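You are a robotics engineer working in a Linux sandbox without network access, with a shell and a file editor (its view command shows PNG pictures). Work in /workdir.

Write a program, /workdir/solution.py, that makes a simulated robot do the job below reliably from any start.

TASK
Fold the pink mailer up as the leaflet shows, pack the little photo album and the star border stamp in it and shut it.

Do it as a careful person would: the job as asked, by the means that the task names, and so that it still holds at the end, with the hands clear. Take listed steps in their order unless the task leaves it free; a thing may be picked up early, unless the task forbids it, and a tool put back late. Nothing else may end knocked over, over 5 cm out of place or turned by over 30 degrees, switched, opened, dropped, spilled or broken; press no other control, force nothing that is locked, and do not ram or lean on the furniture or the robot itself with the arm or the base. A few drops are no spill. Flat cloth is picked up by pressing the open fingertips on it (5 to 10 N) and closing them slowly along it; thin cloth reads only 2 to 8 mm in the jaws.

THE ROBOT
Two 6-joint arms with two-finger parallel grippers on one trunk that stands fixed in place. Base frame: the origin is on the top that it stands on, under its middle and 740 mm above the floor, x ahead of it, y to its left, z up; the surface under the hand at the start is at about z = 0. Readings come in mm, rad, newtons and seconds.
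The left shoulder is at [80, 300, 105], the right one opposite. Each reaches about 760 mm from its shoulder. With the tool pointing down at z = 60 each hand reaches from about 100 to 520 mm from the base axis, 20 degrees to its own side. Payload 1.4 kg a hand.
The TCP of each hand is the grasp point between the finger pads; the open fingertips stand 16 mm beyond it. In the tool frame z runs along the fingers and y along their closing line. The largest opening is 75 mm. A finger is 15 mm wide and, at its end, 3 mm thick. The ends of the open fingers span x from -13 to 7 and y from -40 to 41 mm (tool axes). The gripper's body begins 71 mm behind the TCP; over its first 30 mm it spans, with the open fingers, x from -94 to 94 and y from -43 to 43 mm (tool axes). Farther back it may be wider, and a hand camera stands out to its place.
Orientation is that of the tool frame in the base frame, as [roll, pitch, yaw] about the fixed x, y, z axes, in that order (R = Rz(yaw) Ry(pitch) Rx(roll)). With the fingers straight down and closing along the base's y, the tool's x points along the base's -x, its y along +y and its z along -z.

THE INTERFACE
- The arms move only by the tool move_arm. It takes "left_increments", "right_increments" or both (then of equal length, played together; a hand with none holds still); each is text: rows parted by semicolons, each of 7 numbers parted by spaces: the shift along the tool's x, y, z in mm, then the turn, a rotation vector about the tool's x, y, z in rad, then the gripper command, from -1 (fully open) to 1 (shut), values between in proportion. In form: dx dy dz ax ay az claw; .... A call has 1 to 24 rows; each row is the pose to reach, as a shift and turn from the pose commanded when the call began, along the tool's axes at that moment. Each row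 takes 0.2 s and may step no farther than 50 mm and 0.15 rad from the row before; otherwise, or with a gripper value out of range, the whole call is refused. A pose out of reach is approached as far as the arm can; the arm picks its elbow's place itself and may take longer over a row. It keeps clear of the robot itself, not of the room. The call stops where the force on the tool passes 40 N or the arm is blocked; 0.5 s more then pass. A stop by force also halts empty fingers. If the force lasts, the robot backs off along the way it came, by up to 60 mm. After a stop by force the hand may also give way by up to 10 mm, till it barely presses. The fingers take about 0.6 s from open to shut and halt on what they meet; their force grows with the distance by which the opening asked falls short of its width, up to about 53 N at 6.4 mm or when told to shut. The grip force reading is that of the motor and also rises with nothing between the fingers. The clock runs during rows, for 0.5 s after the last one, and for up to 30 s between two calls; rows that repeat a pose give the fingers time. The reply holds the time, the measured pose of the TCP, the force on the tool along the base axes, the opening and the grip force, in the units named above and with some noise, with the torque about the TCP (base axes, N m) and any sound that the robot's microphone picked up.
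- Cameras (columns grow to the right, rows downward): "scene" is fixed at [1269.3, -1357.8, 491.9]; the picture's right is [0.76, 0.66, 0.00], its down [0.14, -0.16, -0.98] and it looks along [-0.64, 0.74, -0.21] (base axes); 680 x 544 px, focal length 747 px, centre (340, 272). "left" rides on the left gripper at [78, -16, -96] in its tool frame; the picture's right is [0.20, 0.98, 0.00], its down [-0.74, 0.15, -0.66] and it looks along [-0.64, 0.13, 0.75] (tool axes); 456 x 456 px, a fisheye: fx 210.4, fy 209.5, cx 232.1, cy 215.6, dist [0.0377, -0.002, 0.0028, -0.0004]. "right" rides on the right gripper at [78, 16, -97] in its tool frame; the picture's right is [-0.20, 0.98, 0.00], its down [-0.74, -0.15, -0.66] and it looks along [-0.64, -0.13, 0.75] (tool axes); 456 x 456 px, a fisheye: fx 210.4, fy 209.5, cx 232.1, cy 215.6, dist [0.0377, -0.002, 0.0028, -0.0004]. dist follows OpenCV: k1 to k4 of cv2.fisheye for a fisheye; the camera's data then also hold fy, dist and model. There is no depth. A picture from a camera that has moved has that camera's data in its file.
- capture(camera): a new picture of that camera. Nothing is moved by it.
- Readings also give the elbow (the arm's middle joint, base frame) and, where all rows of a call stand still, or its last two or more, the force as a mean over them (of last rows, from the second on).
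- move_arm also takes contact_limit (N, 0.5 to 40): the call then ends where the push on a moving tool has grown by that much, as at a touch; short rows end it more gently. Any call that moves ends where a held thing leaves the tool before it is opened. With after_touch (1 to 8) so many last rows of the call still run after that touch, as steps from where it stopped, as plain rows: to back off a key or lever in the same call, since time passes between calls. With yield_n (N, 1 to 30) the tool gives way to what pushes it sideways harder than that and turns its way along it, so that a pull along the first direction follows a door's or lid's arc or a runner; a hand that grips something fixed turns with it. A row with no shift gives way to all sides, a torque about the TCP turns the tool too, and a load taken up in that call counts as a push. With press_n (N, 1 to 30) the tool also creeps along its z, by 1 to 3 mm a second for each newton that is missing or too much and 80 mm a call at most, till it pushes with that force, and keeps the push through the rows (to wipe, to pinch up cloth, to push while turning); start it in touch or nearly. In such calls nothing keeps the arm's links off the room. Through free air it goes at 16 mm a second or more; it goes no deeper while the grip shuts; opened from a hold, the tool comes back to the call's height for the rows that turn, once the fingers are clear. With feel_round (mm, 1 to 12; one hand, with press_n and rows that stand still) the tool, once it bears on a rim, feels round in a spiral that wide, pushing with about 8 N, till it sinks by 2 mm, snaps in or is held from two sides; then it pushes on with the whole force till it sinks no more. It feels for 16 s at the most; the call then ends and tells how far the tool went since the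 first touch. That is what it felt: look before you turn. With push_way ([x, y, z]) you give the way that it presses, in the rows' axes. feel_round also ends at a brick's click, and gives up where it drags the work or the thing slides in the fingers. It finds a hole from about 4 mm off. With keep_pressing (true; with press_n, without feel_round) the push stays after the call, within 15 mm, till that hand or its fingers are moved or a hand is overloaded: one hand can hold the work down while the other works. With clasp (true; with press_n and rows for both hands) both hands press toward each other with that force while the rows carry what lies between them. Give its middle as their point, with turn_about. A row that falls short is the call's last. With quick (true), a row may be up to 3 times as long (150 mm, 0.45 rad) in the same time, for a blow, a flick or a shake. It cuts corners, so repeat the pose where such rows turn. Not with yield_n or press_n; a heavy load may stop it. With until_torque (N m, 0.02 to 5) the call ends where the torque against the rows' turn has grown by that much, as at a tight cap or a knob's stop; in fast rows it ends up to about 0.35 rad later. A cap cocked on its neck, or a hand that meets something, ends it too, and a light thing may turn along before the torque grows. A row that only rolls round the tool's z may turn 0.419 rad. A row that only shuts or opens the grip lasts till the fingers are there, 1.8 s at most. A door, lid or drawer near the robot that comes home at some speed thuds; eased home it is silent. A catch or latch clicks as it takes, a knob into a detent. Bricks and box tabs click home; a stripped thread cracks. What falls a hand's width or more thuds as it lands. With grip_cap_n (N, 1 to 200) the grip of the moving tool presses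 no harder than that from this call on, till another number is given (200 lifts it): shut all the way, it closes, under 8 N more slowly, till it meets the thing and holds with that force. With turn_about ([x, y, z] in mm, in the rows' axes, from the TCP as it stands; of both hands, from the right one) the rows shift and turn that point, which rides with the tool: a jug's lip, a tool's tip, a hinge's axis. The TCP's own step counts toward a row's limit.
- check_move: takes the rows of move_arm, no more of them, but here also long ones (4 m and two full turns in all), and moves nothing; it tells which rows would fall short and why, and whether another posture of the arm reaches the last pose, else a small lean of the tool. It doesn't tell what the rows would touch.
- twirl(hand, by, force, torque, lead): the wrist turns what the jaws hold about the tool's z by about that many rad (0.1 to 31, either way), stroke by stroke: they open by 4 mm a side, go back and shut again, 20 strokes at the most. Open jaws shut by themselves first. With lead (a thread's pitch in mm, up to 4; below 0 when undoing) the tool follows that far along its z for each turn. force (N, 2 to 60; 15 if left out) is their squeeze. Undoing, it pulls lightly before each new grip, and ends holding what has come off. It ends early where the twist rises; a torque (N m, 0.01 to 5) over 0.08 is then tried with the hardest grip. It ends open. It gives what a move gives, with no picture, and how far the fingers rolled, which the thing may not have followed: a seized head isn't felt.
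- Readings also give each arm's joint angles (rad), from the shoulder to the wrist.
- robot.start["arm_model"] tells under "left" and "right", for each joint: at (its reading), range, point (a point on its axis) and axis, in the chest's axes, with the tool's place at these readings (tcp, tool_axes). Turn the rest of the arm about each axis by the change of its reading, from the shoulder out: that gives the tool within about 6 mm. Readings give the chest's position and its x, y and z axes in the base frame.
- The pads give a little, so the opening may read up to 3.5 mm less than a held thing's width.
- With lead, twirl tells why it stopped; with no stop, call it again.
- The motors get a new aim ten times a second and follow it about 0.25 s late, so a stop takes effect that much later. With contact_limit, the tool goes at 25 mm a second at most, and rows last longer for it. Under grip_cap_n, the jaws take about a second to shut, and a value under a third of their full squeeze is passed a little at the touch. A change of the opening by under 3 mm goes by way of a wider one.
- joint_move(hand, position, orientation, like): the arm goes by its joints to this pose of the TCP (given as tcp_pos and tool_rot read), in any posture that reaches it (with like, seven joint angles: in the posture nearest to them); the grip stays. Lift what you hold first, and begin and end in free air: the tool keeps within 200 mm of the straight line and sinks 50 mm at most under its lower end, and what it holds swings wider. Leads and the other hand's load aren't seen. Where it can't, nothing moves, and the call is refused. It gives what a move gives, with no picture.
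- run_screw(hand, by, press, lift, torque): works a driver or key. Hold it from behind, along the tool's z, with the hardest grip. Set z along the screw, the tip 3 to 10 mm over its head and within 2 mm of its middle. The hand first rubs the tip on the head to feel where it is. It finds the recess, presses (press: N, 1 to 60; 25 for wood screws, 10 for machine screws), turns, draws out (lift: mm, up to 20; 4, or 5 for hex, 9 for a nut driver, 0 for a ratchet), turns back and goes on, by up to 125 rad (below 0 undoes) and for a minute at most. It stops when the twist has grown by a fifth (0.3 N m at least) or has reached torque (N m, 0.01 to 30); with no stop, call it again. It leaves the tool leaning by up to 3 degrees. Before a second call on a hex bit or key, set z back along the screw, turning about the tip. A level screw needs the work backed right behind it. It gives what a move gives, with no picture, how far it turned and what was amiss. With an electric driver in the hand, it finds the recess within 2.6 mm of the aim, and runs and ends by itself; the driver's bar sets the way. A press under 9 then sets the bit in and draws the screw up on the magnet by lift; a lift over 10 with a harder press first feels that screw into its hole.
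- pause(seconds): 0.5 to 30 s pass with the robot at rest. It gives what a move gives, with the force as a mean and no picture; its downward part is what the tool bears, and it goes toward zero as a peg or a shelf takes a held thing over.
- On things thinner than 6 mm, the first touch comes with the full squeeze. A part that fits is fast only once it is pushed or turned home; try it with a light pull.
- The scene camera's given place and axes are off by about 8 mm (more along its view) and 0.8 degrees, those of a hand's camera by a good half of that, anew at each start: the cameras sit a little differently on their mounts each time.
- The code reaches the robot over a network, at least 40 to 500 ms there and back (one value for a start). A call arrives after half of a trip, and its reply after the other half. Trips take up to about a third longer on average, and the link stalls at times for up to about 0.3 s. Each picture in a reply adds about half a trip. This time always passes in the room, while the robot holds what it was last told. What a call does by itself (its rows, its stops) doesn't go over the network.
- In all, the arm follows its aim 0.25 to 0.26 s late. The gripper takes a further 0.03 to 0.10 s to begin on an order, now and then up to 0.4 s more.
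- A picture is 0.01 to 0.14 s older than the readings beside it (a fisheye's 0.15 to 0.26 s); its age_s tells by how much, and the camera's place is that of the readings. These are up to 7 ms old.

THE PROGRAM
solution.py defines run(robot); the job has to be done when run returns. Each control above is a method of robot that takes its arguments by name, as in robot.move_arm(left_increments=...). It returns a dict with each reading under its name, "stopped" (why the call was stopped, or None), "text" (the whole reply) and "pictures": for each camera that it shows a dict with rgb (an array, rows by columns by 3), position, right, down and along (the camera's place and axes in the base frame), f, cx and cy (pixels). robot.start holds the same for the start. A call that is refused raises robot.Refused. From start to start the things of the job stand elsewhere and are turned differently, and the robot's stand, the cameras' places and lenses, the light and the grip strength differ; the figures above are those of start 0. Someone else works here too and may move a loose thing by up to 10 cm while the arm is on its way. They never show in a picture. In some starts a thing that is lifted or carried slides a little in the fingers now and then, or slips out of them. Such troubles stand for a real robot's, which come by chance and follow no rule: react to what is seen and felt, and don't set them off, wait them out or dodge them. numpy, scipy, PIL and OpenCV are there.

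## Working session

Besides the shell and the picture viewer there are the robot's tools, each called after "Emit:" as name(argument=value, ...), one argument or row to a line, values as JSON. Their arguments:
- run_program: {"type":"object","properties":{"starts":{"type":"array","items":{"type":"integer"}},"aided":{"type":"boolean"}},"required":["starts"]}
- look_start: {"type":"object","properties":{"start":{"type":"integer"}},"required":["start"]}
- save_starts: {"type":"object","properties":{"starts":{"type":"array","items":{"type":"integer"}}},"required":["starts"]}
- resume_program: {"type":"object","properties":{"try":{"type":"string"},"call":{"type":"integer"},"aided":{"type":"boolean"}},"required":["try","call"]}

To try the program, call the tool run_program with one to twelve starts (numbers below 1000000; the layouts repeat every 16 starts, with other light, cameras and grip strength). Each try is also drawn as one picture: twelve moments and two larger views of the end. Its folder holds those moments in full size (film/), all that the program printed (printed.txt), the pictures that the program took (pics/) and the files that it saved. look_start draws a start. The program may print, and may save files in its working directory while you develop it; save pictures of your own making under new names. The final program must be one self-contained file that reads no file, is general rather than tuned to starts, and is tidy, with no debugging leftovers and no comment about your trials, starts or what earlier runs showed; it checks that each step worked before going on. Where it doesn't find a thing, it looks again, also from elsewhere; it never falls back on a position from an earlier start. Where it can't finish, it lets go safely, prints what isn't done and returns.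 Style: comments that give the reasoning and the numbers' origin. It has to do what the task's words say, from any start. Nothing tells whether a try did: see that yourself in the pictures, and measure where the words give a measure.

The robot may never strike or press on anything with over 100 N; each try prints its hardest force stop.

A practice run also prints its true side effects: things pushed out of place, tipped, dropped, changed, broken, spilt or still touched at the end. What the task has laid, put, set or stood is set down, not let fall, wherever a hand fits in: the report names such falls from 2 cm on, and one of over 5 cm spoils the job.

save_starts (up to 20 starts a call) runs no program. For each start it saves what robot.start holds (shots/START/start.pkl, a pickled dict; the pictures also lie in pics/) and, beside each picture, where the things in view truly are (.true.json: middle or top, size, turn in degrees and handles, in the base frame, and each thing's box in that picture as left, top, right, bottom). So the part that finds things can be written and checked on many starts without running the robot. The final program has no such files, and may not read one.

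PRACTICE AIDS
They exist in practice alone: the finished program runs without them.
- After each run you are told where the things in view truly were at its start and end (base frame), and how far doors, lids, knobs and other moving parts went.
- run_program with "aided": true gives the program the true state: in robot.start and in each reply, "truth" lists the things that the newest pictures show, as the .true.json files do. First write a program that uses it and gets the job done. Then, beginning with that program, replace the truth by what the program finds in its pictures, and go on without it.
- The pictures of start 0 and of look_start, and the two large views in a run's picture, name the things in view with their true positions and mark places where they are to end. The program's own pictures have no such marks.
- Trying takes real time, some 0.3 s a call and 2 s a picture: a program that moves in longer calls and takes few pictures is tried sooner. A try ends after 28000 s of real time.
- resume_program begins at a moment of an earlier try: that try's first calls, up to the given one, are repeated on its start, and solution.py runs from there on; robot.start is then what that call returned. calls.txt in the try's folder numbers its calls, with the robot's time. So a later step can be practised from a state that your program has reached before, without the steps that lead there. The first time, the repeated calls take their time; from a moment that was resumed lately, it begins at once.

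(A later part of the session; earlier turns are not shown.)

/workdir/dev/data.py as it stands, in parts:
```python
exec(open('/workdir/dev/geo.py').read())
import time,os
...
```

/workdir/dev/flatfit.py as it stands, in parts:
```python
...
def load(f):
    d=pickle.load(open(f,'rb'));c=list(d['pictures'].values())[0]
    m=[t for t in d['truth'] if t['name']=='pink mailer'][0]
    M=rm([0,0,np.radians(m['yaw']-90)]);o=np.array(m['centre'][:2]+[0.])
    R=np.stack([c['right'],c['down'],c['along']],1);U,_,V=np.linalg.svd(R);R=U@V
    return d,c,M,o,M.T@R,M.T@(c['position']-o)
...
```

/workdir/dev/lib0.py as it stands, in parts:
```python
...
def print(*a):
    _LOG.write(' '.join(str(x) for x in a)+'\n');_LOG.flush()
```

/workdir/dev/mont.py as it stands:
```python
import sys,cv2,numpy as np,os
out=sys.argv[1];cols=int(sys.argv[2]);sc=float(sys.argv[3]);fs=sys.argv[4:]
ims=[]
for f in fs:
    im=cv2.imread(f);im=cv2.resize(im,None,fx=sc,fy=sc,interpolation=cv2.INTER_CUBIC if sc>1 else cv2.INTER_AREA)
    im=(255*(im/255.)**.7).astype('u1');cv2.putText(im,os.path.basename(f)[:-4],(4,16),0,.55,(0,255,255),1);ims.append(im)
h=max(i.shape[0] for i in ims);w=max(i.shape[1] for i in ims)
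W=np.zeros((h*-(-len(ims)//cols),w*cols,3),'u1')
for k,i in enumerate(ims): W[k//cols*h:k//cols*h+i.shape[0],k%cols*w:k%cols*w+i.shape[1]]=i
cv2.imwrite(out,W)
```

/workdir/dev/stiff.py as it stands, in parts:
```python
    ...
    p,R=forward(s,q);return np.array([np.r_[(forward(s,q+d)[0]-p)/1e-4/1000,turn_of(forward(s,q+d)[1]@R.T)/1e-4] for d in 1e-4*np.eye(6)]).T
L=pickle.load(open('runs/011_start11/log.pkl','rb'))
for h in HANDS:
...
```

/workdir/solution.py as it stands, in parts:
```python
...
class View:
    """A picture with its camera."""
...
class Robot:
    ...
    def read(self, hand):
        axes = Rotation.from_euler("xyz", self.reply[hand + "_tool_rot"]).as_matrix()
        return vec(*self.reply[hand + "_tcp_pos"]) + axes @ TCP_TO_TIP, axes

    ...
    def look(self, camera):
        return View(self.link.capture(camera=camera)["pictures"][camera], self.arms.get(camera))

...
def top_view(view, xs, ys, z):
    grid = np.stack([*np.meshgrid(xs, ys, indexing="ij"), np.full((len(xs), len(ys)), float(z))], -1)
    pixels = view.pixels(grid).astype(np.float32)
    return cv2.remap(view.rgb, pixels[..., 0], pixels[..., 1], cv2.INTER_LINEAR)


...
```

View /workdir/start0/pics/000_scene.png

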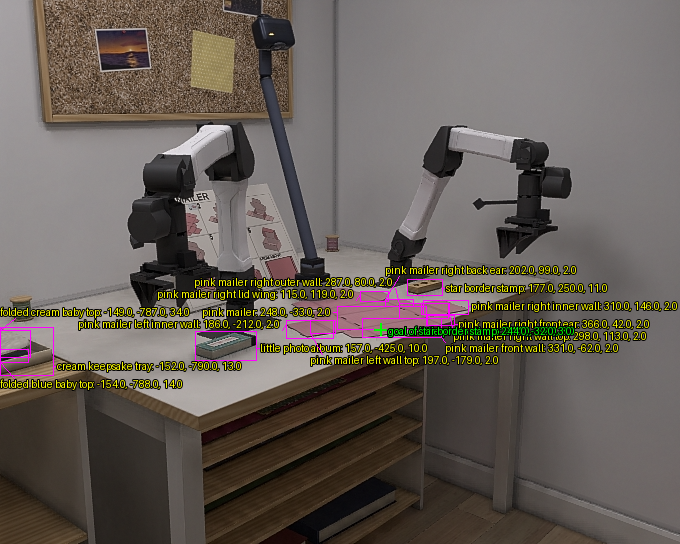

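```bash
cd /workdir && for r in 021 023 024 027 035 039; do echo "#### $r"; grep -v "stops so far" runs/$r*/log.txt | cut -c1-170 | head -48; done
```

```text
#### 021
== s_cal
search [240. -40. -21.] 0.68208224
cal [-0.197, -0.003, -0.152, 0.582, 1.056, 1.262, -0.0, 0.056, 0.03, 0.191, 0.023, 0.0, -0.102, 0.185, -0.042, 0.837, -3.214, 3.509, -1.392, 1.665, -1.209, 1.904, -0.025,
MARK cal 51
== s_front
[53] look box=224,-24,2,-22,0
     r [ 86.7 -40.9  -1.4] err [ 0.2 -0.8  7.2] rot [-0.  -0.3 -0.4] F [-1.8 -0.3 18.9] gap 74.9
     r [ 86.  -41.2  -1.2] err [-0.4 -1.2  7.5] rot [-0.  -0.2 -0.2] F [ 1.   2.6 19.9] gap 67.0
     r [ 82.5 -40.6  12.1] err [-0.1 -0.6  7.2] rot [-0.2 -0.2  0.1] F [-2.6  2.1 18.4] gap 54.9
[57] rolled F=5 box=226,-25,2,-22,0
[60] look F=5 box=226,-25,2,-22,0
     r [ 87.2 -40.7  -1.2] err [ 0.8 -0.7  7.5] rot [-0.3 -0.4 -0.2] F [ 0.1  3.  19.6] gap 74.9
     r [ 87.  -40.8  -1.1] err [ 0.5 -0.7  7.6] rot [-0.1 -0.2 -0.2] F [ 0.7  2.2 17.6] gap 66.6
     r [ 68.1 -40.5  24.5] err [ 3.4 -0.5  5.5] rot [-1.  -1.2  0.5] F [ 2.8 -1.7  2.1] gap 45.0
[64] rolled F=14 box=230,-28,2,-22,0
[67] look F=14 box=227,-27,2,-22,0
     r [ 86.9 -40.5  -0.7] err [ 0.4 -0.5  7.9] rot [-0.1 -0.4 -0.1] F [-0.1  3.9 16.8] gap 74.7
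     r [ 87.2 -40.3  -1. ] err [ 0.7 -0.3  7.8] rot [ 0.1 -0.1  0.1] F [ 1.1  1.9 17.9] gap 63.7
     r [ 70.8 -39.8  31. ] err [ 6.1  0.2 12. ] rot [-1.  -3.1  1. ] F [-0.8 -0.2  8.1] gap 54.6
[71] rolled F=78 box=231,-31,2,-20,0
[74] look F=38 box=229,-30,2,-20,0
   [75] stopped in row 10 (right hand): the force on the tool passed its limit at 40 N (the readings are from after the stop); the commanded pose is now the measured one
     r [ 56.7 -39.8  35.5] err [ 0.2  0.2 -2.5] rot [-0.1  0.2  0.4] F [ 0.8  1.3 -1.4] gap 1.9
[77] gripped B=6 F=79 box=230,-32,17,-19,10
MARK front 77
== s_carry
[80] carried B=6 F=78 box=286,4,17,0,11
     r [ 56.7 -41.5  35.2] err [-1.7  1.7  1.7] rot [-0.   0.1 -0.3] F [-0.4  0.1  1.6] gap 1.9
MARK carry 80
== s_over
     r [ 30.4 -41.2  18.4] err [1.4 0.4 0.5] rot [-0.3 -0.5  0.3] F [-0.6 -0.5  3.6] gap 2.1
[82] 55 B=5 F=139 box=271,0,6,1,5 fe+=-4 fe-=-4
     r [ 29.7 -41.   20. ] err [2.8 0.5 5.6] rot [-0.4 -1.3 -0. ] F [-1.  -3.6 10.6] gap 2.7
[84] 62 B=6 F=144 box=271,1,8,2,6 fe+=-13 fe-=-13
     r [ 29.3 -41.1  21.2] err [ 4.   0.4 10. ] rot [-0.2 -2.6 -0.8] F [ 0.5 -2.8 10.8] gap 2.7
[86] 68 B=8 F=150 box=272,2,9,1,8 fe+=-37 fe-=-37 out+=1 out-=1
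     r [ 28.  -42.3  28.1] err [ 3.8 -0.7 20.2] rot [-0.  -4.2 -1.9] F [-5.5 -6.9 26.2] gap 2.5
[88] 74 B=13 F=152 box=273,1,14,0,13 fe+=-49 fe-=-49 out+=2 out-=2
[89] sc B=13 F=152 box=273,1,14,0,13 fe+=-49 fe-=-49 out+=2 out-=2
     r [ 59.5 -40.6  31.9] err [ 2.8  0.9 -0.3] rot [-0.3 -0.7  0. ] F [-1.8 -2.5 -0.6] gap 2.1
[91] back B=3 F=84 box=290,5,18,0,6 fe+=-22 fe-=-22
[94] free F=84 box=290,5,2,0,0 fe+=-22 fe-=-22
MARK over 94
#### 023
== s_front
[53] look box=224,-24,2,-22,0
     r [ 86.7 -40.6  -1.2] err [ 0.2 -0.6  7.5] rot [-0.1 -0.3 -0.1] F [ 1.3  3.  20.8] gap 75.1
     r [ 86.3 -40.6  -1.1] err [-0.2 -0.6  7.7] rot [ 0.1 -0.2 -0.1] F [ 1.9  3.5 18.6] gap 66.0
     r [ 81.9 -40.2  11.4] err [-0.6 -0.2  6.5] rot [ 0.2 -0.1  0.1] F [-3.7  0.9 17.1] gap 52.1
[57] rolled F=5 box=226,-25,2,-22,0
[60] look F=5 box=227,-26,2,-22,0
     r [ 87.  -40.6  -1.1] err [ 0.6 -0.6  7.6] rot [-0.  -0.3 -0.1] F [-0.3  3.  18.7] gap 74.7
     r [ 86.9 -40.8  -1.1] err [ 0.5 -0.7  7.7] rot [-0.  -0.2 -0.1] F [ 0.9  2.2 17.2] gap 66.7
     r [ 68.4 -40.9  24.8] err [ 3.7 -0.9  5.8] rot [-1.  -1.3  0.4] F [-0.  -2.1  2.1] gap 45.4
[64] rolled F=10 box=232,-28,2,-22,0
[67] look F=10 box=229,-27,2,-22,0
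     r [ 87.1 -40.3  -1.3] err [ 0.7 -0.2  7.4] rot [-0.2 -0.3 -0.2] F [-0.6  1.  15.7] gap 74.9
     r [ 86.  -40.3  -1.3] err [-0.5 -0.3  7.5] rot [ 0.1 -0.2 -0. ] F [ 1.1  2.2 19.3] gap 65.1
     r [ 71.5 -40.   32.6] err [ 6.9 -0.  13.6] rot [-1.4 -3.5  1.1] F [-0.4 -2.2  8. ] gap 53.1
[71] rolled F=68 box=232,-31,2,-20,0
[75] look F=37 box=231,-31,2,-20,0
MARK front 75
== s_grip
     r [ 58.6 -51.4  24.1] err [2.1 6.6 6.2] rot [ 1.8 -0.1 -0.6] F [-1.2 -4.5 13.5] gap 28.6
     r [ 39.2 -43.   30.5] err [-17.3  15.   12.6] rot [4.8 5.4 0.8] F [-2.9 -5.1 23.1] gap 2.6
[78] gripped F=83 box=210,-14,2,-17,0
MARK grip 78
== s_back
[81] carried F=81 box=327,-14,2,2,1
     r [ 62.7 -57.9  32.8] err [-3.   2.2  2.3] rot [ 0.6  1.1 -0.3] F [-0.2 -0.3  1.7] gap 2.6
     l [-76.3  64.8   5.8] err [ 13.4 -10.3  14.8] rot [-1.7 -4.7  0.1] F [-7.   0.6 18.7] gap 0.0
     r [  9.  -54.  127.5] err [ 7.   1.1 -1.2] rot [-0.1 -2.   0.7] F [ 3.9  0.3 -0.9] gap 2.6
[85] 60 B=55 F=38 box=304,-16,48,2,55 fe+=1 out+=2
     r [-42.5 -52.9 146. ] err [18.2  2.2  5.2] rot [ 0.1 -4.8  0.3] F [ 4.4 -0.8  3.8] gap 2.6
     l [-76.3  64.5   5.8] err [ 13.4 -10.6  14.8] rot [-1.8 -4.7  0.1] F [-4.9  0.7 19.2] gap 0.0
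[88] 90 B=79 F=22 box=281,-17,57,1,79 fe+=1 out+=2
[90] left B=48 F=42 box=242,-20,61,0,54 fe+=1
     r [-140.4  -56.1  112.7] err [3.3 2.8 4.8] rot [ 0.8 -1.  -0.2] F [0.7 0.3 2.7] gap 2.6
[93] 130 B=42 F=80 box=166,-27,40,2,43 fe+=1
     r [-156.2  -56.6   99.9] err [6.3 3.1 8. ] rot [ 1.3 -1.9 -0.6] F [0.9 1.  3.5] gap 2.6
[96] 140 B=36 F=94 box=153,-29,35,2,36 fe+=1
     r [-164.5  -58.2   90.3] err [5.7 3.8 9.4] rot [ 1.7 -1.7 -0.9] F [ 3.2 -0.6  3.4] gap 2.6
[99] 144 B=31 F=102 box=145,-31,31,1,31 fe+=1
     r [-170.1  -60.5   81.4] err [ 5.3  5.4 10.1] rot [ 2.4 -1.4 -1.2] F [ 2.8 -0.2  2.7] gap 2.6
[102] 146 B=27 F=106 box=138,-33,27,1,26 fe+=1
     r [-174.5  -62.6   73.2] err [ 5.7  7.6 10.9] rot [ 3.6 -1.4 -1.9] F [0.6 0.7 3.1] gap 2.6
[105] 148 B=22 F=110 L=-1 box=132,-35,22,0,21 fe+=1
     r [ 60.5 -54.1  30.9] err [-1.5  1.1  0.4] rot [ 0.2  0.5 -0. ] F [-0.6 -0.3  3. ] gap 2.6
[110] down B=9 F=83 box=326,-10,2,1,0 fe+=1
[113] carried B=9 F=84 box=293,-3,2,0,0 fe+=1
     r [ 60.5 -54.3  31.9] err [ 1.2 -0.3  3.1] rot [ 0.2 -0.5  0.3] F [ 2.5 -1.2  8.6] gap 2.6
MARK back 113
#### 024
== s_grip
     r [ 51.1 -53.3  22.4] err [-5.4  4.7  5.5] rot [ 1.7  2.2 -0.6] F [-1.1 -2.8 12.7] gap 21.9
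     r [ 48.4 -49.1  23.5] err [-8.1  8.9  6.6] rot [2.8 2.8 0.2] F [-1.  -2.5 12.3] gap 2.7
[78] gripped F=85 box=220,-23,2,-18,0
MARK grip 78
== s_back
[81] carried B=2 F=83 box=328,-14,3,2,2
     r [ 59.9 -59.5  24.6] err [-2.4  0.4  1.2] rot [ 0.4  0.8 -0.7] F [0.1 0.4 2.7] gap 2.4
     l [-79.6  66.    6.3] err [ 14.5 -14.4  16. ] rot [-3.5 -4.7  0.4] F [-4.6 -0.2 18.5] gap 0.1
     r [-64.3 -53.6 136.4] err [23.4 13.2 12.6] rot [ 3.  -6.1  0.9] F [3.7 1.3 6.9] gap 2.5
     l [-79.5  65.7   6.3] err [ 14.6 -14.7  16. ] rot [-3.6 -4.7  0.3] F [-3.3  0.1 16.9] gap 0.1
[85] 95 B=91 F=14 box=272,-17,58,1,91 out+=1
[87] left B=91 F=14 box=272,-17,58,1,91 out+=1
     r [-64.5 -53.6 136.4] err [23.2 13.2 12.6] rot [ 3.  -6.1  0.9] F [2.4 0.9 8.1] gap 2.7
     r [-141.2  -50.5  110. ] err [ 4.4 15.1 14.7] rot [ 4.  -1.7  0.8] F [-2.6 -0.4  7.5] gap 2.7
[89] 130 B=129 F=-3 box=240,-18,46,1,129
     r [-156.1  -49.9   97.1] err [ 5.8 11.  14.7] rot [ 3.4 -2.4 -0.1] F [-1.9  0.3  9. ] gap 2.7
[92] 138 B=137 F=-7 L=1 box=235,-18,40,2,139 out-=-2
     r [-160.5  -49.8   93.5] err [10.2 11.6 21.7] rot [ 3.9 -4.  -0.6] F [-3.6 -2.9 15. ] gap 2.6
[95] 142 B=138 F=-5 L=2 box=234,-18,40,2,140 out-=-3
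     r [-164.3  -47.9   89.8] err [13.2 13.9 27. ] rot [ 5.1 -5.  -1. ] F [-4.6 -4.6 16.5] gap 2.7
[98] 145 B=139 F=-6 L=4 be-=-1 box=234,-18,40,1,144 out-=-4
     r [-176.9  -45.5   75.3] err [ 8.6 18.8 23.3] rot [ 5.5 -3.6 -0.5] F [-3.5 -0.6 10.7] gap 2.6
[101] 148 B=140 F=-34 L=27 be-=-5 box=227,-15,43,2,167 out-=-2
     r [ 59.9 -52.   26.3] err [0.4 2.9 2.9] rot [ 0.7  0.1 -0.5] F [-1.2  0.2  1.6] gap 2.7
[106] down B=70 F=82 L=14 be+=1 box=330,-6,5,1,3
[109] carried B=70 F=83 L=14 be+=1 box=290,-2,3,0,2
     r [ 58.4 -55.8  24.7] err [-0.3  1.2  0.4] rot [0.2 0.3 0.1] F [0.7 0.  1.2] gap 2.7
MARK back 109
#### 027
== s_back
[81] carried B=2 F=83 box=328,-14,3,2,2
     r [ 60.1 -59.7  24.3] err [-2.3  0.2  0.9] rot [ 0.4  0.9 -0.7] F [1.4 0.7 1.3] gap 2.5
     l [-79.6  66.5   6.1] err [ 14.5 -14.   15.8] rot [-3.3 -4.7  0.4] F [-6.5  0.7 19.2] gap 0.1
     r [-63.8 -53.4 136.5] err [23.9 13.5 12.8] rot [ 2.9 -6.   0.9] F [2.8 0.8 6.8] gap 2.8
     l [-79.7  66.1   6.1] err [ 14.4 -14.3  15.8] rot [-3.5 -4.7  0.3] F [-4.9  0.5 17.7] gap 0.1
[85] 95 B=91 F=14 box=272,-17,58,1,91 fe+=1 out+=2
[87] left B=91 F=14 box=272,-17,58,1,91 fe+=1 out+=2
     r [-64.1 -53.4 136.6] err [23.7 13.4 12.9] rot [ 2.9 -5.9  1. ] F [ 1.2 -0.   7.5] gap 2.3
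     r [-141.1  -50.5  109.4] err [ 4.5 15.1 14.2] rot [ 4.  -1.6  0.7] F [-1.7  0.8  6.6] gap 2.3
[89] 130 B=130 F=-4 box=240,-18,45,1,130 fe+=1
     r [-156.   -50.2   97.1] err [ 5.4 12.4 15.5] rot [ 3.7 -2.5 -0.2] F [-1.7  0.7  8. ] gap 2.3
[92] 138 B=137 F=-7 L=2 box=236,-18,41,1,139 out-=-2
     r [-158.8  -50.8   93.2] err [ 8.1 19.7 23.2] rot [ 6.  -3.3 -0. ] F [-4.3  0.8 12.3] gap 2.9
[95] 140 B=138 F=-6 L=2 box=235,-18,40,1,140 out-=-3
     r [-161.5  -51.    90. ] err [ 9.4 27.8 29.7] rot [ 7.9 -3.9  0.2] F [-5.3 -4.6 18.1] gap 2.9
[98] 141 B=139 F=-6 L=2 box=234,-18,40,1,141 out-=-4
     r [ 59.8 -52.7  26.7] err [0.2 2.3 3.3] rot [ 0.7 -0.3 -0.4] F [ 1.3 -0.2  2.2] gap 2.5
[103] down B=68 F=83 box=330,-8,5,1,3 fe+=1
[106] carried B=68 F=84 box=289,-1,4,0,2 fe+=1
     r [ 58.5 -56.   26. ] err [-1.1  0.6  1.3] rot [0.3 0.3 0.1] F [3.1 0.1 1.5] gap 2.5
MARK back 106
== s_ears
[108] pressed B=68 F=85 box=287,-3,2,-1,0 fe+=1
     r [ 58.7 -56.3  20.8] err [2.  7.1 4.7] rot [ 1.8 -0.4  0.1] F [ 0.5 -2.2  4.3] gap 2.5
     l [30.2 56.2 30. ] err [-4.3  2.9 -2. ] rot [ 0.7  0.9 -0.2] F [-2.   1.7 -1.2] gap 0.1
[112] fe B=69 F=85 box=286,-4,2,0,0 fe+=145
[116] fe free B=69 F=85 box=286,-4,2,0,0 fe+=86
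     l [-20.5  90.1  15.1] err [-1.9  2.1 -0.9] rot [ 0.4  0.3 -0.3] F [-2.2  1.5 -0.2] gap 0.1
[119] be90 B=82 F=86 be+=84 box=288,-6,2,0,0 fe+=86
     l [-31.4  52.8  12.9] err [-1.9  1.5 -1.1] rot [ 0.1 -0.2 -0.8] F [ 2.2  3.1 -0.4] gap 0.1
[122] be B=77 F=85 be+=140 box=285,-8,2,2,0 fe+=90
[127] be free B=77 F=85 be+=82 box=286,-7,2,1,0 fe+=86
MARK ears 127
#### 035
== s_raise
[156] Bup B=89 F=90 be-=-14 box=287,-1,2,-3,0 fe+=85
[159] tipped B=86 F=83 be-=-14 box=285,-1,16,-4,8 fe+=85 out-=2
     r [ 55.  -58.8  36.7] err [-0.4 -0.7 -0.9] rot [-0.6 -0.  -0.5] F [2.6 1.4 1.3] gap 2.0
[163] down B=86 F=87 be+=86 be-=-14 box=284,-2,2,-4,0 fe+=85 in+=4 out+=8 top+=5
     r [ 57.9 -55.7  17. ] err [ 4.7 10.8  8.3] rot [ 3.3 -0.9 -0.5] F [-1.  -2.3  9.4] gap 2.0
[167] up F=87 L=1 be+=88 be-=-14 box=282,-3,2,-3,0 fe+=89 in+=6 out+=83 top+=7 w+=1
     l [  4.4  93.9 112.1] err [ 0.8  0.7 -1.4] rot [ 0.2 -0.3 -0.4] F [ 1.6  1.1 -1. ] gap 0.0
MARK raise 167
== s_roll
[170] 45 B=86 F=87 L=1 be+=90 box=282,-3,2,-3,0 fe+=90 in+=13 out+=90 top+=33 w+=1
     l [-5.2 72.  89.1] err [-1.2 -2.5  2.8] rot [-1.3  0.4  0.1] F [-0.1  0.4  1.2] gap 47.6
[173] 90 B=86 F=87 L=1 be+=89 box=282,-3,2,-3,0 fe+=89 in+=12 out+=89 top+=75 w+=1
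     l [-5.8 68.6 62.2] err [-1.8 -2.6  3.7] rot [-1.5  0.1  0.2] F [-1.4  0.4  1.2] gap 64.9
[176] 120 B=86 F=87 L=1 be+=89 box=282,-3,2,-3,0 fe+=89 in+=22 out+=85 top+=90 w+=1
     l [-6.4 72.1 48. ] err [-2.4 -3.1  5.6] rot [-1.3  1.   0.4] F [-2.5  0.1  2.1] gap 54.1
[179] 150 B=86 F=87 L=1 be+=90 box=282,-3,2,-3,0 fe+=90 in+=42 out+=90 top+=99 w+=1
     l [-7.5 77.5 40.8] err [-3.5 -1.6  4.7] rot [-0.9  1.1  0.3] F [-0.6  0.8  3. ] gap 27.4
[182] 180 B=86 F=87 L=1 be+=90 box=283,-2,2,-3,0 fe+=90 in+=62 out+=90 top+=98 w+=1
     l [-6.7 83.2 40.3] err [-2.7 -2.5  2.3] rot [-1.4  0.8 -0.6] F [-0.4  2.1 -0.5] gap 16.9
[186] pinch B=86 F=87 L=1 be+=90 be-=-14 box=283,-2,2,-3,0 fe+=90 in+=63 out+=90 top+=98 w+=1
     l [-7.6 82.3 40.2] err [-2.6 -2.4  2.2] rot [-1.2  1.  -0.7] F [-2.7  4.8 -0.6] gap 16.4
     r [ 57.6 -56.6  17. ] err [ 4.6 10.7  8.3] rot [ 3.4 -1.   0.1] F [ 0.1 -3.3 10.2] gap 2.0
[189] open B=86 F=87 be+=89 be-=-14 box=283,-2,2,-3,0 in+=50 out+=88 top+=89 w+=1
     l [-7.5 80.4 41. ] err [-2.4 -4.3  3. ] rot [-2.1  1.1 -0.7] F [ 1.8 -0.9  0. ] gap 39.9
MARK roll 189
#### 039
== s_roll
[170] 135 B=86 F=87 L=1 be+=90 box=282,-3,2,-3,0 fe+=89 in+=26 out+=88 top+=98 w+=1
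     l [-6.6 74.5 44.9] err [-2.5 -2.7  3.9] rot [-1.1  1.   0. ] F [-2.1  1.1  2.4] gap 42.0
[173] 28 B=86 F=87 L=1 be+=90 box=282,-3,2,-2,0 fe+=90 in+=54 out+=90 top+=98 w+=1
     l [-10.1  80.5  39.6] err [-3.1 -0.6  3.4] rot [-0.4  0.8 -0.2] F [-2.9  2.4  0.9] gap 26.9
[176] pinch B=86 F=87 L=1 be+=90 box=282,-3,2,-2,0 fe+=90 in+=111 out+=90 top+=69 w+=1
     l [-10.4  87.5  41.6] err [-3.4 -0.6  3.5] rot [-0.1  1.   0.6] F [-0.6 -0.7  4.9] gap 8.4
   [177] heard: click, click
[178] roll B=86 F=87 L=1 be+=90 box=282,-2,2,-3,0 fe+=90 in+=100 out+=90 top+=80 w+=1
     l [-10.4  88.   41.2] err [-4.1  0.5  4.6] rot [-1.   1.3 -0.6] F [-2.8  3.8  0.3] gap 12.0
[181] open B=86 F=87 L=1 be+=90 box=282,-2,2,-3,0 fe+=90 in+=99 out+=90 top+=80 w+=1
[183] again B=86 F=87 L=1 be+=90 box=282,-2,2,-2,0 fe+=90 in+=99 out+=90 top+=81 w+=1
     l [-7.2 86.7 38.3] err [-0.2  2.9 -0.1] rot [ 0.9  0.1 -0.3] F [-4.   0.5  0.8] gap 9.9
[185] roll B=86 F=87 L=1 be+=90 box=283,-2,3,-3,1 fe+=90 in+=99 out+=90 top+=81 w+=1
     l [-6.8 87.6 39.9] err [-0.5  0.1  3.3] rot [-1.6  0.9 -1.1] F [-2.1  6.5  3.1] gap 11.5
[188] open B=86 F=87 be+=90 box=283,-3,2,-3,0 fe+=90 in+=98 out+=90 top+=81 w+=1
MARK roll 188
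== s_seat
[192] seat B=86 F=87 be+=90 box=283,-2,2,-3,0 fe+=90 in+=96 out+=90 top+=83 w+=1
     l [30.7 82.6 63.2] err [-4.1 -0.1  5. ] rot [-0.4  1.   0.3] F [ 2.8 -1.5 11.1] gap 0.0
[195] seat B=86 F=87 be+=90 box=283,-2,2,-3,0 fe+=90 in+=92 out+=90 top+=88 w+=1
     l [31.2 82.4 62.1] err [-13.7   0.9  10.1] rot [-0.6  3.1  0.4] F [ 1.  -1.6 14.6] gap 0.0
[198] free F=87 be+=90 be-=-14 box=283,-2,2,-3,0 fe+=90 in+=91 out+=90 top+=88 w+=1
MARK seat 198
== s_swap
[200] let go B=86 F=84 be+=90 box=283,-2,2,-3,0 fe+=89 in+=91 out+=90 top+=88 w+=1
   [201] stopped in row 20 (left hand): the force on the tool passed its limit at 52 N (the readings are from after the stop); the commanded pose is now the measured one
FAIL Failed('cut short') [('s_swap', 665), ('move', 269), ('go', 241)]
```

```bash
cd /workdir && for r in 040 042 043; do echo "#### $r"; grep -v "stops so far" runs/$r*/log.txt | cut -c1-150 | head -64; done
```

```text
#### 040
== s_swap
[200] let go B=86 F=84 be+=90 box=283,-2,2,-3,0 fe+=89 in+=91 out+=90 top+=88 w+=1
[204] held B=86 F=84 be+=90 box=283,-3,2,-3,0 fe+=90 in+=93 out+=90 top+=88 w+=1
     l [ 4.8 86.9 46.1] err [-1.2  1.1  1.1] rot [ 0.2 -0.2  0.1] F [-2.3  1.6 -0.3] gap 8.8
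MARK swap 204
== s_ears2
[206] pressed B=86 F=84 be+=90 box=283,-3,2,-3,0 in+=93 out+=90 top+=88 w+=1
     l [ 6.3 86.6 44.3] err [-10.3   1.4   8.4] rot [0.1 2.4 0.2] F [-0.5  2.   8.3] gap 8.8
     r [ 30.2 -56.8  29. ] err [-4.3 -3.4 -3. ] rot [-0.5  1.   0.3] F [-1.5 -3.   0. ] gap 0.0
[209] fe B=86 F=84 be+=90 be-=-14 box=281,-2,2,-4,0 fe-=146 in+=93 out+=90 top+=88 w+=1
[213] fe free F=84 be+=90 box=281,-2,2,-3,0 fe+=90 fe-=86 in+=93 out+=90 top+=88
     r [-20.8 -89.6  14.8] err [-2.3 -1.6 -1.2] rot [-0.6  0.4  0.1] F [-1.9 -2.   0.6] gap 0.0
[216] be90 F=84 be+=90 be-=76 box=284,10,2,-3,0 fe+=90 fe-=86 in+=91 out+=90 top+=89
     r [-28.3 -53.4  12.7] err [ 1.2 -2.1 -1.3] rot [-0.5 -0.3 -0. ] F [ 2.1  0.  -0.3] gap 0.0
[219] be B=86 F=84 be+=90 be-=140 box=283,9,2,-3,0 fe-=86 in+=91 out+=90 top+=89
[224] be free F=84 be+=90 be-=83 box=283,9,2,-3,0 fe+=90 in+=91 out+=90 top+=89
MARK ears2 224
== s_raise2
[228] tipped B=86 F=84 be+=90 box=283,9,10,-3,4 fe+=90 in+=92 out+=90 top+=88
     l [ 5.3 90.1 49.4] err [-1.6  1.8 -1.9] rot [0.9 0.1 0.2] F [ 2.9 -1.3 -0.3] gap 8.7
[232] down B=86 F=84 be+=90 box=283,15,2,-4,0 fe+=90 in+=90 in-=6 out+=90 out-=6 top+=90 top-=7
     l [ 7.1 84.6 44.4] err [-13.8   9.8   9.6] rot [ 1.3  3.6 -0.8] F [-3.6  7.1  7.8] gap 9.0
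[236] up B=86 F=84 be+=90 box=281,16,2,-6,0 fe+=90 fe-=86 in+=91 in-=14 out+=90 out-=18 top+=90 top-=15
     r [   3.5 -189.9   49.8] err [ 3.5 -2.7 -4.2] rot [-1.4 -0.9  0. ] F [ 2.  -2.9  0.4] gap 0.0
     l [ 7.2 85.1 44.3] err [-13.7  10.2   9.5] rot [ 1.1  3.5 -2.1] F [-1.3  4.4  7.4] gap 8.9
[240] up be+=90 be-=89 box=281,16,2,-6,0 fe+=90 fe-=88 in+=91 in-=8 out+=90 out-=83 top+=90 top-=9
     r [ -0.8 -93.9 114.3] err [-0.8 -1.7  0.9] rot [-0.5 -0.2  0.2] F [-1.3 -1.5 -0.5] gap 0.0
     l [ 7.2 84.9 44.3] err [-13.7  10.1   9.5] rot [ 1.   3.5 -2.1] F [0.2 3.7 7.5] gap 8.9
MARK raise2 240
== s_roll2
[243] 105 F=84 be+=90 be-=89 box=281,16,2,-6,0 fe+=90 fe-=89 in+=91 in-=14 out+=90 out-=87 top+=90 top-=88
     r [ -6.  -70.4  53.6] err [-2.   2.8  2.9] rot [1.2 0.4 0.1] F [-2.4 -1.5  0.3] gap 60.9
[246] let go F=84 be-=89 box=282,15,2,-5,0 fe+=89 fe-=89 in+=92 in-=13 out+=90 out-=87 top+=88 top-=90
[249] 135 F=84 be-=89 box=281,16,2,-5,0 fe+=89 fe-=89 in+=92 in-=34 out+=90 out-=88 top+=88 top-=91
     r [ -7.2 -75.3  44.6] err [-3.2  1.9  3.7] rot [ 0.8  1.  -0.2] F [-3.2 -2.6  2. ] gap 42.2
[252] 28 F=84 be-=89 box=279,22,2,-4,0 fe+=89 fe-=89 in+=92 in-=71 out+=90 out-=89 top+=88 top-=85
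     r [ -9.8 -78.9  39.3] err [-2.8  2.2  3.2] rot [ 0.7  1.  -0.2] F [-1.8 -1.6  1.9] gap 26.7
[255] pinch be+=90 be-=90 box=278,20,2,-4,1 fe+=89 fe-=90 in+=92 in-=108 out+=90 out-=90 top+=88 top-=72
     r [ -9.6 -86.4  39.6] err [-2.6  1.7  1.6] rot [ 0.2  1.  -0.6] F [1.  3.4 2.4] gap 8.6
   [256] heard: click, click
[257] roll F=84 be-=90 box=279,22,3,-3,1 fe+=89 fe-=90 in+=92 in-=100 out+=90 out-=90 top+=88 top-=80
     r [ -9.2 -83.4  40.7] err [-2.2  4.5  3.7] rot [2.3 1.2 0.4] F [ 0.1 -1.8  4.1] gap 11.3
[260] open F=84 be-=90 box=279,23,2,-4,0 fe+=89 fe-=90 in+=92 in-=99 out+=90 out-=90 top+=88 top-=80
MARK roll2 260
== s_seat2
[264] seat F=84 be+=90 be-=90 box=279,23,2,-4,0 fe+=89 fe-=90 in+=92 in-=99 out+=90 out-=90 top+=88 top-=80
     r [ 28.8 -82.3  64.8] err [-5.5  0.5  6.5] rot [ 0.5  1.2 -0.2] F [ 2.3  2.7 10.9] gap 0.0
[267] seat F=84 be+=90 be-=90 box=279,23,2,-4,0 fe+=89 fe-=90 in+=92 in-=98 out+=90 out-=90 top+=88 top-=81
     r [ 28.8 -81.9  63.5] err [-14.9  -0.3  11.5] rot [ 0.5  3.7 -0.3] F [-1.5 -1.5 14.5] gap 0.0
[270] free be+=90 be-=90 box=279,23,2,-4,0 fe+=89 fe-=90 in+=92 in-=98 out+=90 out-=90 top+=87 top-=81
MARK seat2 270
#### 042
== s_pack
[272] items box=279,23,2,-4,0 in-=98 top-=81
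album 0.8492681384086609 [ 190. -426.  134.]
album 0.7157506942749023 [ 188. -426.  134.]
     r [ -65.7 -447.4    7.6] err [ 1.2  0.2 -0.4] rot [0.1 0.3 0.1] F [-1.7  0.7  0.9] gap 51.6
[280] above B=86 F=84 box=279,23,2,-4,0 in-=98 top-=81
     r [-0.  -8.4 84.9] err [ 1.9  1.6 -0.1] rot [ 0.3 -0.   0.4] F [-1.9 -3.8 -1.2] gap 51.6
     r [ -1.5 -10.4  10.9] err [ 0.5 -0.4 -0.1] rot [0.2 0.1 0.1] F [0. 1. 1.] gap 51.6
[283] packed box=279,23,2,-4,0 in-=98 top-=81
[('little photo album', [278.0, 25.0, 13.0], -93.0), ('star border stamp', [283.0, 299.0, 11.0], 150.0)]
stamp 0.8392531275749207 [279. 305. 330.]
stamp 0.6788248419761658 [269. 279. 154.]
     l [-38.7 257.4   8. ] err [-1.6 -1.   0. ] rot [-0.3  0.1  0.2] F [ 0.1 -0.2  1.3] gap 0.0
[290] above B=86 F=84 box=279,23,2,-4,0 in-=98 top-=81
     l [-2.9 10.4 83.7] err [-0.9  0.3 -1.3] rot [-0.3  0.2 -0.3] F [-1.5  2.4 -1.1] gap 0.0
     l [-2.3  9.3 33. ] err [-0.3 -0.7  2. ] rot [-0.   0.2 -0. ] F [ 0.3 -0.5  0.6] gap 0.0
[293] packed box=279,23,2,-4,0 in-=98 top-=81
[('little photo album', [278.0, 25.0, 13.0], -93.0), ('star border stamp', [270.0, 256.0, 20.0], 159.0)]
MARK pack 293
== s_wing
[296] held B=86 box=278,22,2,-4,0 top-=81 tuck flap=1
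     l [-69.5  36.4 195.7] err [-0.3  0.3  0.2] rot [-0.   0.2 -0.1] F [-1.  -0.2 -1.1] gap 2.1
[299] behind B=86 box=278,22,2,-4,0 in-=98 top-=81 tuck flap=1
     r [ -51.  -119.   124.9] err [-5.2 -3.  -4.2] rot [-0.9  1.5 -0. ] F [-2.9 -2.9 -0.9] gap 0.0
[302] w35 B=86 L=-1 box=284,24,2,-3,0 in-=98 top-=81 w-=13
     l [-66.4  37.  195.7] err [2.8 0.9 0.2] rot [ 0.2 -0.6  0.3] F [-0.   1.9 -0.9] gap 2.0
     r [-24.9 -85.7 126. ] err [-2.9 -4.8 -4.7] rot [-1.7  0.5 -0.4] F [-2.2 -3.6 -2. ] gap 0.0
[305] w95 B=86 F=84 L=-1 box=285,25,2,-3,0 in-=98 top-=81 w-=82
     l [-65.6  36.9 195.8] err [3.6 0.9 0.3] rot [ 0.3 -0.7  0.6] F [-0.1  1.  -0.2] gap 2.0
     r [-46.2 -37.4 125.8] err [ 6.7 -1.7 -2.7] rot [-0.9 -1.5 -0.5] F [2.9 0.  2. ] gap 0.0
[308] w170 B=86 F=84 box=282,24,2,-4,0 in-=98 top-=81 tuck flap=1 w-=163
     l [-67.4  36.9 195.9] err [1.8 0.8 0.4] rot [ 0.1 -0.2  0.2] F [-0.5  1.6 -0.4] gap 2.0
[312] free B=86 box=281,23,2,-4,0 in-=98 top-=81 tuck flap=1 w-=97
[316] let go box=281,23,2,-4,0 in-=98 top-=81 tuck flap=1 w-=97
MARK wing 316
== s_wing2
[319] held B=86 L=-1 box=281,24,2,-3,0 in-=98 top-=81 tuck flap=1 w-=97
     r [-71.6 -35.  196.4] err [-1.  -0.3  0.9] rot [-0.3 -0.1 -0. ] F [ 1.5 -0.1  0.9] gap 2.2
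[322] behind B=86 L=-1 box=281,24,2,-3,0 in-=98 top-=81 tuck flap=1 w-=97
     l [-53.8 117.3 123.7] err [-8.   1.3 -5.3] rot [0.8 2.3 0.2] F [-2.8  0.6 -0.5] gap 0.1
[325] w35 B=86 box=285,22,2,-4,0 in-=98 top-=81 w+=12 w-=97
     r [-68.5 -35.3 196.6] err [ 2.1 -0.6  1.2] rot [-0.4 -0.7 -0.9] F [ 0.8 -1.7  0.3] gap 2.2
     l [-24.1  87.2 126.9] err [-2.1  6.3 -3.8] rot [2.  0.8 0.6] F [-2.8  1.6 -2.2] gap 0.1
[328] w95 B=86 F=84 L=-1 box=288,20,2,-5,0 top-=81 w+=81 w-=97
     r [-66.3 -35.7 196.6] err [ 4.3 -1.   1.2] rot [-0.4 -1.1 -1.5] F [ 1.3 -1.  -0.3] gap 2.2
     l [-47.9  38.5 127.1] err [ 5.1  2.8 -1.5] rot [ 0.7 -1.6  0.1] F [2.4 1.1 0.7] gap 0.1
[331] w170 B=86 F=84 box=281,24,2,-4,0 top-=81 tuck flap=1 w+=158 w-=97
     r [-70.4 -35.4 196.4] err [ 0.2 -0.6  0.9] rot [-0.2 -0.  -0.3] F [-0.1  0.4  1.7] gap 1.7
[335] free B=86 box=281,24,2,-3,0 in-=98 top-=81 tuck flap=1 w+=94 w-=97
[339] let go B=86 F=84 box=281,24,2,-3,0 top-=81 tuck flap=1 w+=94 w-=97
MARK wing2 339
== s_flap
[342] held B=86 F=84 L=-1 box=281,24,2,-3,0 in-=98 top-=81 tuck flap=1 w+=94 w-=97
     l [-70.5  -8.6 195. ] err [-0.4  1.4 -0.5] rot [ 0.  -0.2 -0.1] F [ 0.4 -0.2  0.2] gap 2.2
[345] carried B=86 F=84 box=257,-2,2,14,0 in-=98 top-=81 w+=94 w-=97
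     l [-67.6  -9.2 196.9] err [-0.7 -0.6  1.8] rot [-0.2 -0.1 -0.5] F [0.6 0.8 2.4] gap 1.9
     r [  0.3 -88.1  64.8] err [-3.3  9.6 10.2] rot [ 3.4  1.3 -0.5] F [ 0.1 -0.8  8.7] gap 0.1
[350] turned B=86 F=84 L=4 box=256,-2,2,14,0 in-=98 top-=81 tuck flap=80 w+=94 w-=97
     l [-45.1 -11.1 177.5] err [ 1.7 -1.1  0.5] rot [-0.4 -1.   0.6] F [1.7 0.4 0.5] gap 2.3
[354] free B=86 F=84 L=1 box=257,-2,2,14,0 in-=98 top-=81 tuck flap=40 w+=94 w-=97
MARK flap 354
#### 043
== s_close
[357] on B=86 F=84 L=2 box=257,-2,2,14,0 f=40 in-=98 top-=81 w+=94 w-=97
[360] 115 B=86 F=84 L=15 box=257,-2,2,14,0 f=92 in-=98 top-=81 w+=94 w-=97
     l [-34.4  -9.  162.6] err [ 9.4 -3.2 10.4] rot [-1.4 -3.4  1.2] F [0.9 2.4 4.2] gap 45.5
[363] L20 B=86 F=84 L=35 box=257,-2,2,14,0 f=95 in-=98 top-=81 w+=94 w-=97
     l [ -4.2  -9.  144. ] err [ 8.2 -3.3  6.3] rot [-1.2 -2.6  0.9] F [0.7 2.9 3. ] gap 45.4
[366] L40 B=86 F=84 L=52 box=257,-2,2,14,0 f=93 in-=98 top-=81 w+=94 w-=97
     l [ 19.2 -10.  121. ] err [ 9.  -4.3  2.9] rot [-1.5 -2.4  0.5] F [0.5 1.  2.6] gap 45.3
[369] L57 F=84 L=66 box=257,-2,2,14,0 f=94 in-=98 top-=81 w+=94 w-=97
     l [31.3 -9.9 97.1] err [ 8.3 -4.2  0.7] rot [-1.  -2.2  0.1] F [0.2 0.7 1.3] gap 44.4
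[372] in F=84 L=74 box=257,-2,2,14,0 f=93 in-=98 top-=81 w+=94 w-=97
     l [ 34.4 -10.1  88.1] err [-0.6 -4.4  4.4] rot [-1.5  0.9 -0.1] F [-1.5  0.5  0.9] gap 37.3
[375] 90 F=84 L=93 box=257,-2,2,14,0 f=85 in-=98 top-=81 w+=94 w-=97
     l [46.1 -8.2 75.4] err [-4.2 -2.2  2.3] rot [-0.6  1.3 -0.2] F [-0.1 -0.4  2.7] gap 39.5
[378] home F=84 L=96 box=257,-2,2,14,0 f=83 in-=98 top-=81 w+=94 w-=97
     l [47.  -5.8 69.7] err [  2.9 -11.    8.1] rot [-2.9 -0.2 -0.2] F [-0.5 -1.1  6.6] gap 39.1
[381] free B=86 F=84 L=96 box=257,-2,2,14,0 f=83 in-=98 top-=81 w+=94 w-=97
[384] later B=86 F=84 L=96 box=257,-2,2,14,0 f=83 in-=98 top-=81 w+=94 w-=97
MARK close 384
```

```bash
cd /workdir && ls runs/023*/v*.png runs/027*/v*.png runs/034*/v*.png | tr '\n' ' ' | sed 's/runs\///g; s/_start11//g'; python3 dev/mont.py m.png 4 0.8 runs/023*/v053* runs/023*/v057*.png runs/023*/v071*.png runs/023*/v075*.png 2>&1 | tail -1; python3 dev/mont.py m.png 4 0.8 runs/023*/v053*.png runs/023*/v071*.png runs/023*/v075*.png runs/024*/v078*.png runs/034*/v110*.png runs/034*/v143*.png runs/034*/v152*.png runs/034*/v153*.png
```

```text
023/v053_look_r.png 023/v057_rolled_r.png 023/v060_look_r.png 023/v064_rolled_r.png 023/v067_look_r.png 023/v071_rolled_r.png 023/v075_look_r.png 023/v078_gripped_r.png 023/v080_carried_r.png 023/v081_carried_s.png 023/v085_60_r.png 023/v087_90_r.png 023/v088_90_s.png 023/v090_left_s.png 023/v092_130_r.png 023/v093_130_s.png 023/v095_140_l.png 023/v096_140_s.png 023/v098_144_l.png 023/v099_144_s.png 023/v101_146_l.png 023/v102_146_s.png 023/v104_148_l.png 023/v105_148_s.png 023/v109_down_r.png 023/v110_down_s.png 023/v112_carried_r.png 023/v113_carried_s.png 027/v080_carried_r.png 027/v081_carried_s.png 027/v085_95_s.png 027/v087_left_s.png 027/v089_130_s.png 027/v091_138_l.png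 027/v092_138_s.png 027/v094_140_l.png 027/v095_140_s.png 027/v097_141_l.png 027/v098_141_s.png 027/v102_down_r.png 027/v103_down_s.png 027/v105_carried_r.png 027/v106_carried_s.png 027/v108_pressed_r.png 027/v111_fe_l.png 027/v112_fe_r.png 027/v115_fe_free_l.png 027/v116_fe_free_r.png 027/v119_be90_r.png 027/v121_be_l.png 027/v122_be_r.png 027/v125_be_free_l.png 027/v126_be_free_r.png 027/v127_be_free_s.png 034/v108_Bup_r.png 034/v110_let_go_r.png 034/v113_135_r.png 034/v114_135_s.png 034/v116_150_l.png 034/v117_150_s.png 034/v119_155_l.png 034/v120_155_s.png 034/v122_157_l.png 034/v123_157_s.png 034/v127_free_r.png 034/v128_free_l.png 034/v129_free_s.png 034/v133_gripped_r.png 034/v135_pressed_r.png 034/v138_fe_l.png 034/v139_fe_r.png 034/v142_fe_free_l.png 034/v143_fe_free_r.png 034/v146_be90_r.png 034/v148_be_l.png 034/v149_be_r.png 034/v152_be_free_l.png 034/v153_be_free_r.png 034/v154_be_free_s.png 034/v156_Bup_r.png 034/v158_tipped_r.png 034/v159_tipped_l.png 034/v162_down_r.png 034/v163_down_l.png 034/v165_up_l.png 034/v166_up_r.png 034/v167_up_s.png 034/v169_45_l.png 034/v170_45_r.png 034/v172_90_l.png 034/v173_90_r.png 034/v175_120_l.png 034/v176_120_r.png 034/v178_150_l.png 034/v179_150_r.png 
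```

View /workdir/m.png

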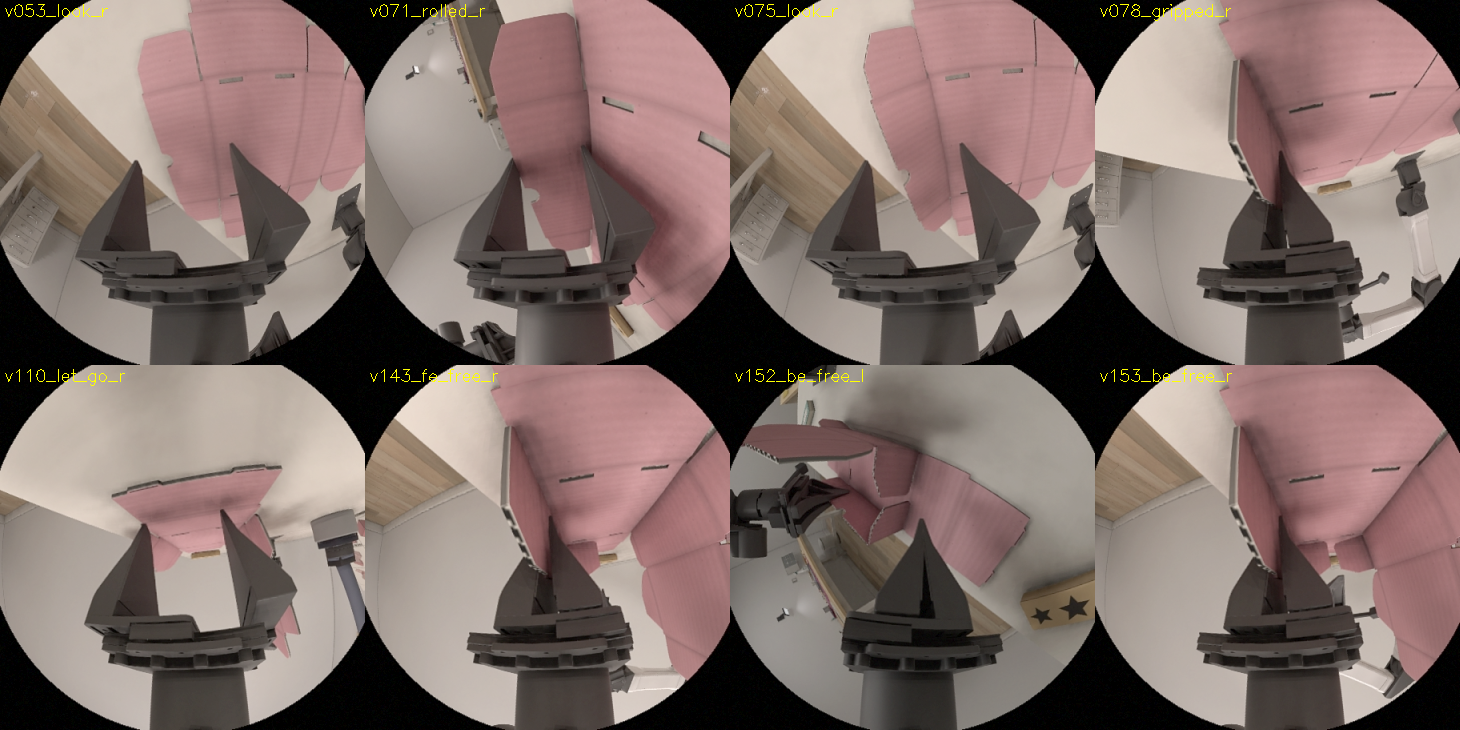

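```bash
cd /workdir && cat > /tmp/t.py <<'E'
exec(open('/workdir/dev/geo.py').read())
T=[]
for k in range(16):
    st=pickle.load(open('shots/%d/start.pkl'%k,'rb'));v=View(st['pictures']['scene'])
    xs=np.arange(550,-100,-4.);ys=np.arange(760,-760,-4.)
    im=np.clip(top_view(v,xs,ys,0)*1.3,0,255).astype('u1')[...,::-1].copy()
    for x in(350,):cv2.line(im,(0,int((550-x)/4)),(380,int((550-x)/4)),(0,255,0))
    for y in(-500,0,500):cv2.line(im,(int((760-y)/4),0),(int((760-y)/4),170),(0,255,0))
    cv2.putText(im,str(k),(3,14),0,.5,(0,255,255));T.append(im)
    print(k,st['left_tcp_pos'],st['right_tcp_pos'])
cv2.imwrite('m.png',np.vstack([np.hstack(T[i:i+4]) for i in range(0,16,4)]))
E
python3 /tmp/t.py; grep -h -i -A2 "reach\|refus\|FAIL" runs/044_start5/log.txt runs/044_start7/log.txt | cut -c1-260 | head; grep -l check_move runs/*/calls.txt | head -3; ls -la --time-style=full-iso runs/044*/log.txt runs/044*/solution.py
```

```text
0 [399.0, 297.1, 132.3] [136.0, -559.5, 125.8]
1 [397.2, 297.7, 133.2] [397.6, -297.7, 131.1]
2 [398.2, 297.5, 137.7] [398.2, -297.5, 130.9]
3 [171.4, 534.3, 132.0] [398.6, -297.8, 130.9]
4 [397.9, 297.3, 133.8] [397.3, -297.4, 132.2]
5 [399.3, 297.2, 109.5] [266.9, -465.5, 130.9]
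6 [398.4, 297.5, 133.4] [158.7, -539.2, 131.0]
7 [232.5, 499.5, 132.1] [288.1, -438.9, 131.3]
8 [398.9, 297.5, 131.2] [399.5, -297.7, 130.6]
9 [158.4, 539.4, 132.1] [397.8, -297.1, 130.9]
10 [398.0, 297.4, 140.1] [398.1, -297.4, 130.8]
11 [399.3, 297.2, 131.0] [232.8, -498.3, 131.2]
12 [398.3, 297.4, 132.2] [397.5, -297.6, 131.2]
13 [399.4, 297.2, 115.9] [397.8, -297.8, 130.9]
14 [398.3, 296.9, 135.9] [398.7, -297.5, 130.9]
15 [399.6, 297.7, 116.0] [398.6, -297.8, 131.1]
   [7] left hand out of reach, approached as far as the arm can: row 9 (row 9: the arm would meet the robot's body; short by 19.0 mm and 0.0 rad)
--
   [7] left hand out of reach, approached as far as the arm can: row 8 (row 8: the arm would meet the robot's body; short by 22.0 mm and 0.0 rad)
runs/003_start11/calls.txt
runs/004_start11/calls.txt
runs/033_start11/calls.txt
-rw-r--r-- 1 agent agent   571 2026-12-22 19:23:13.598262708 +0000 runs/044_start2/log.txt
-rw-r--r-- 1 agent agent 40325 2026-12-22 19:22:54.047708318 +0000 runs/044_start2/solution.py
-rw-r--r-- 1 agent agent   190 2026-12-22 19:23:03.574262398 +0000 runs/044_start5/log.txt
-rw-r--r-- 1 agent agent 40325 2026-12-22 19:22:55.250412974 +0000 runs/044_start5/solution.py
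-rw-r--r-- 1 agent agent   191 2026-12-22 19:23:03.626262399 +0000 runs/044_start7/log.txt
-rw-r--r-- 1 agent agent 40325 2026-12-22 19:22:54.498609782 +0000 runs/044_start7/solution.py
```

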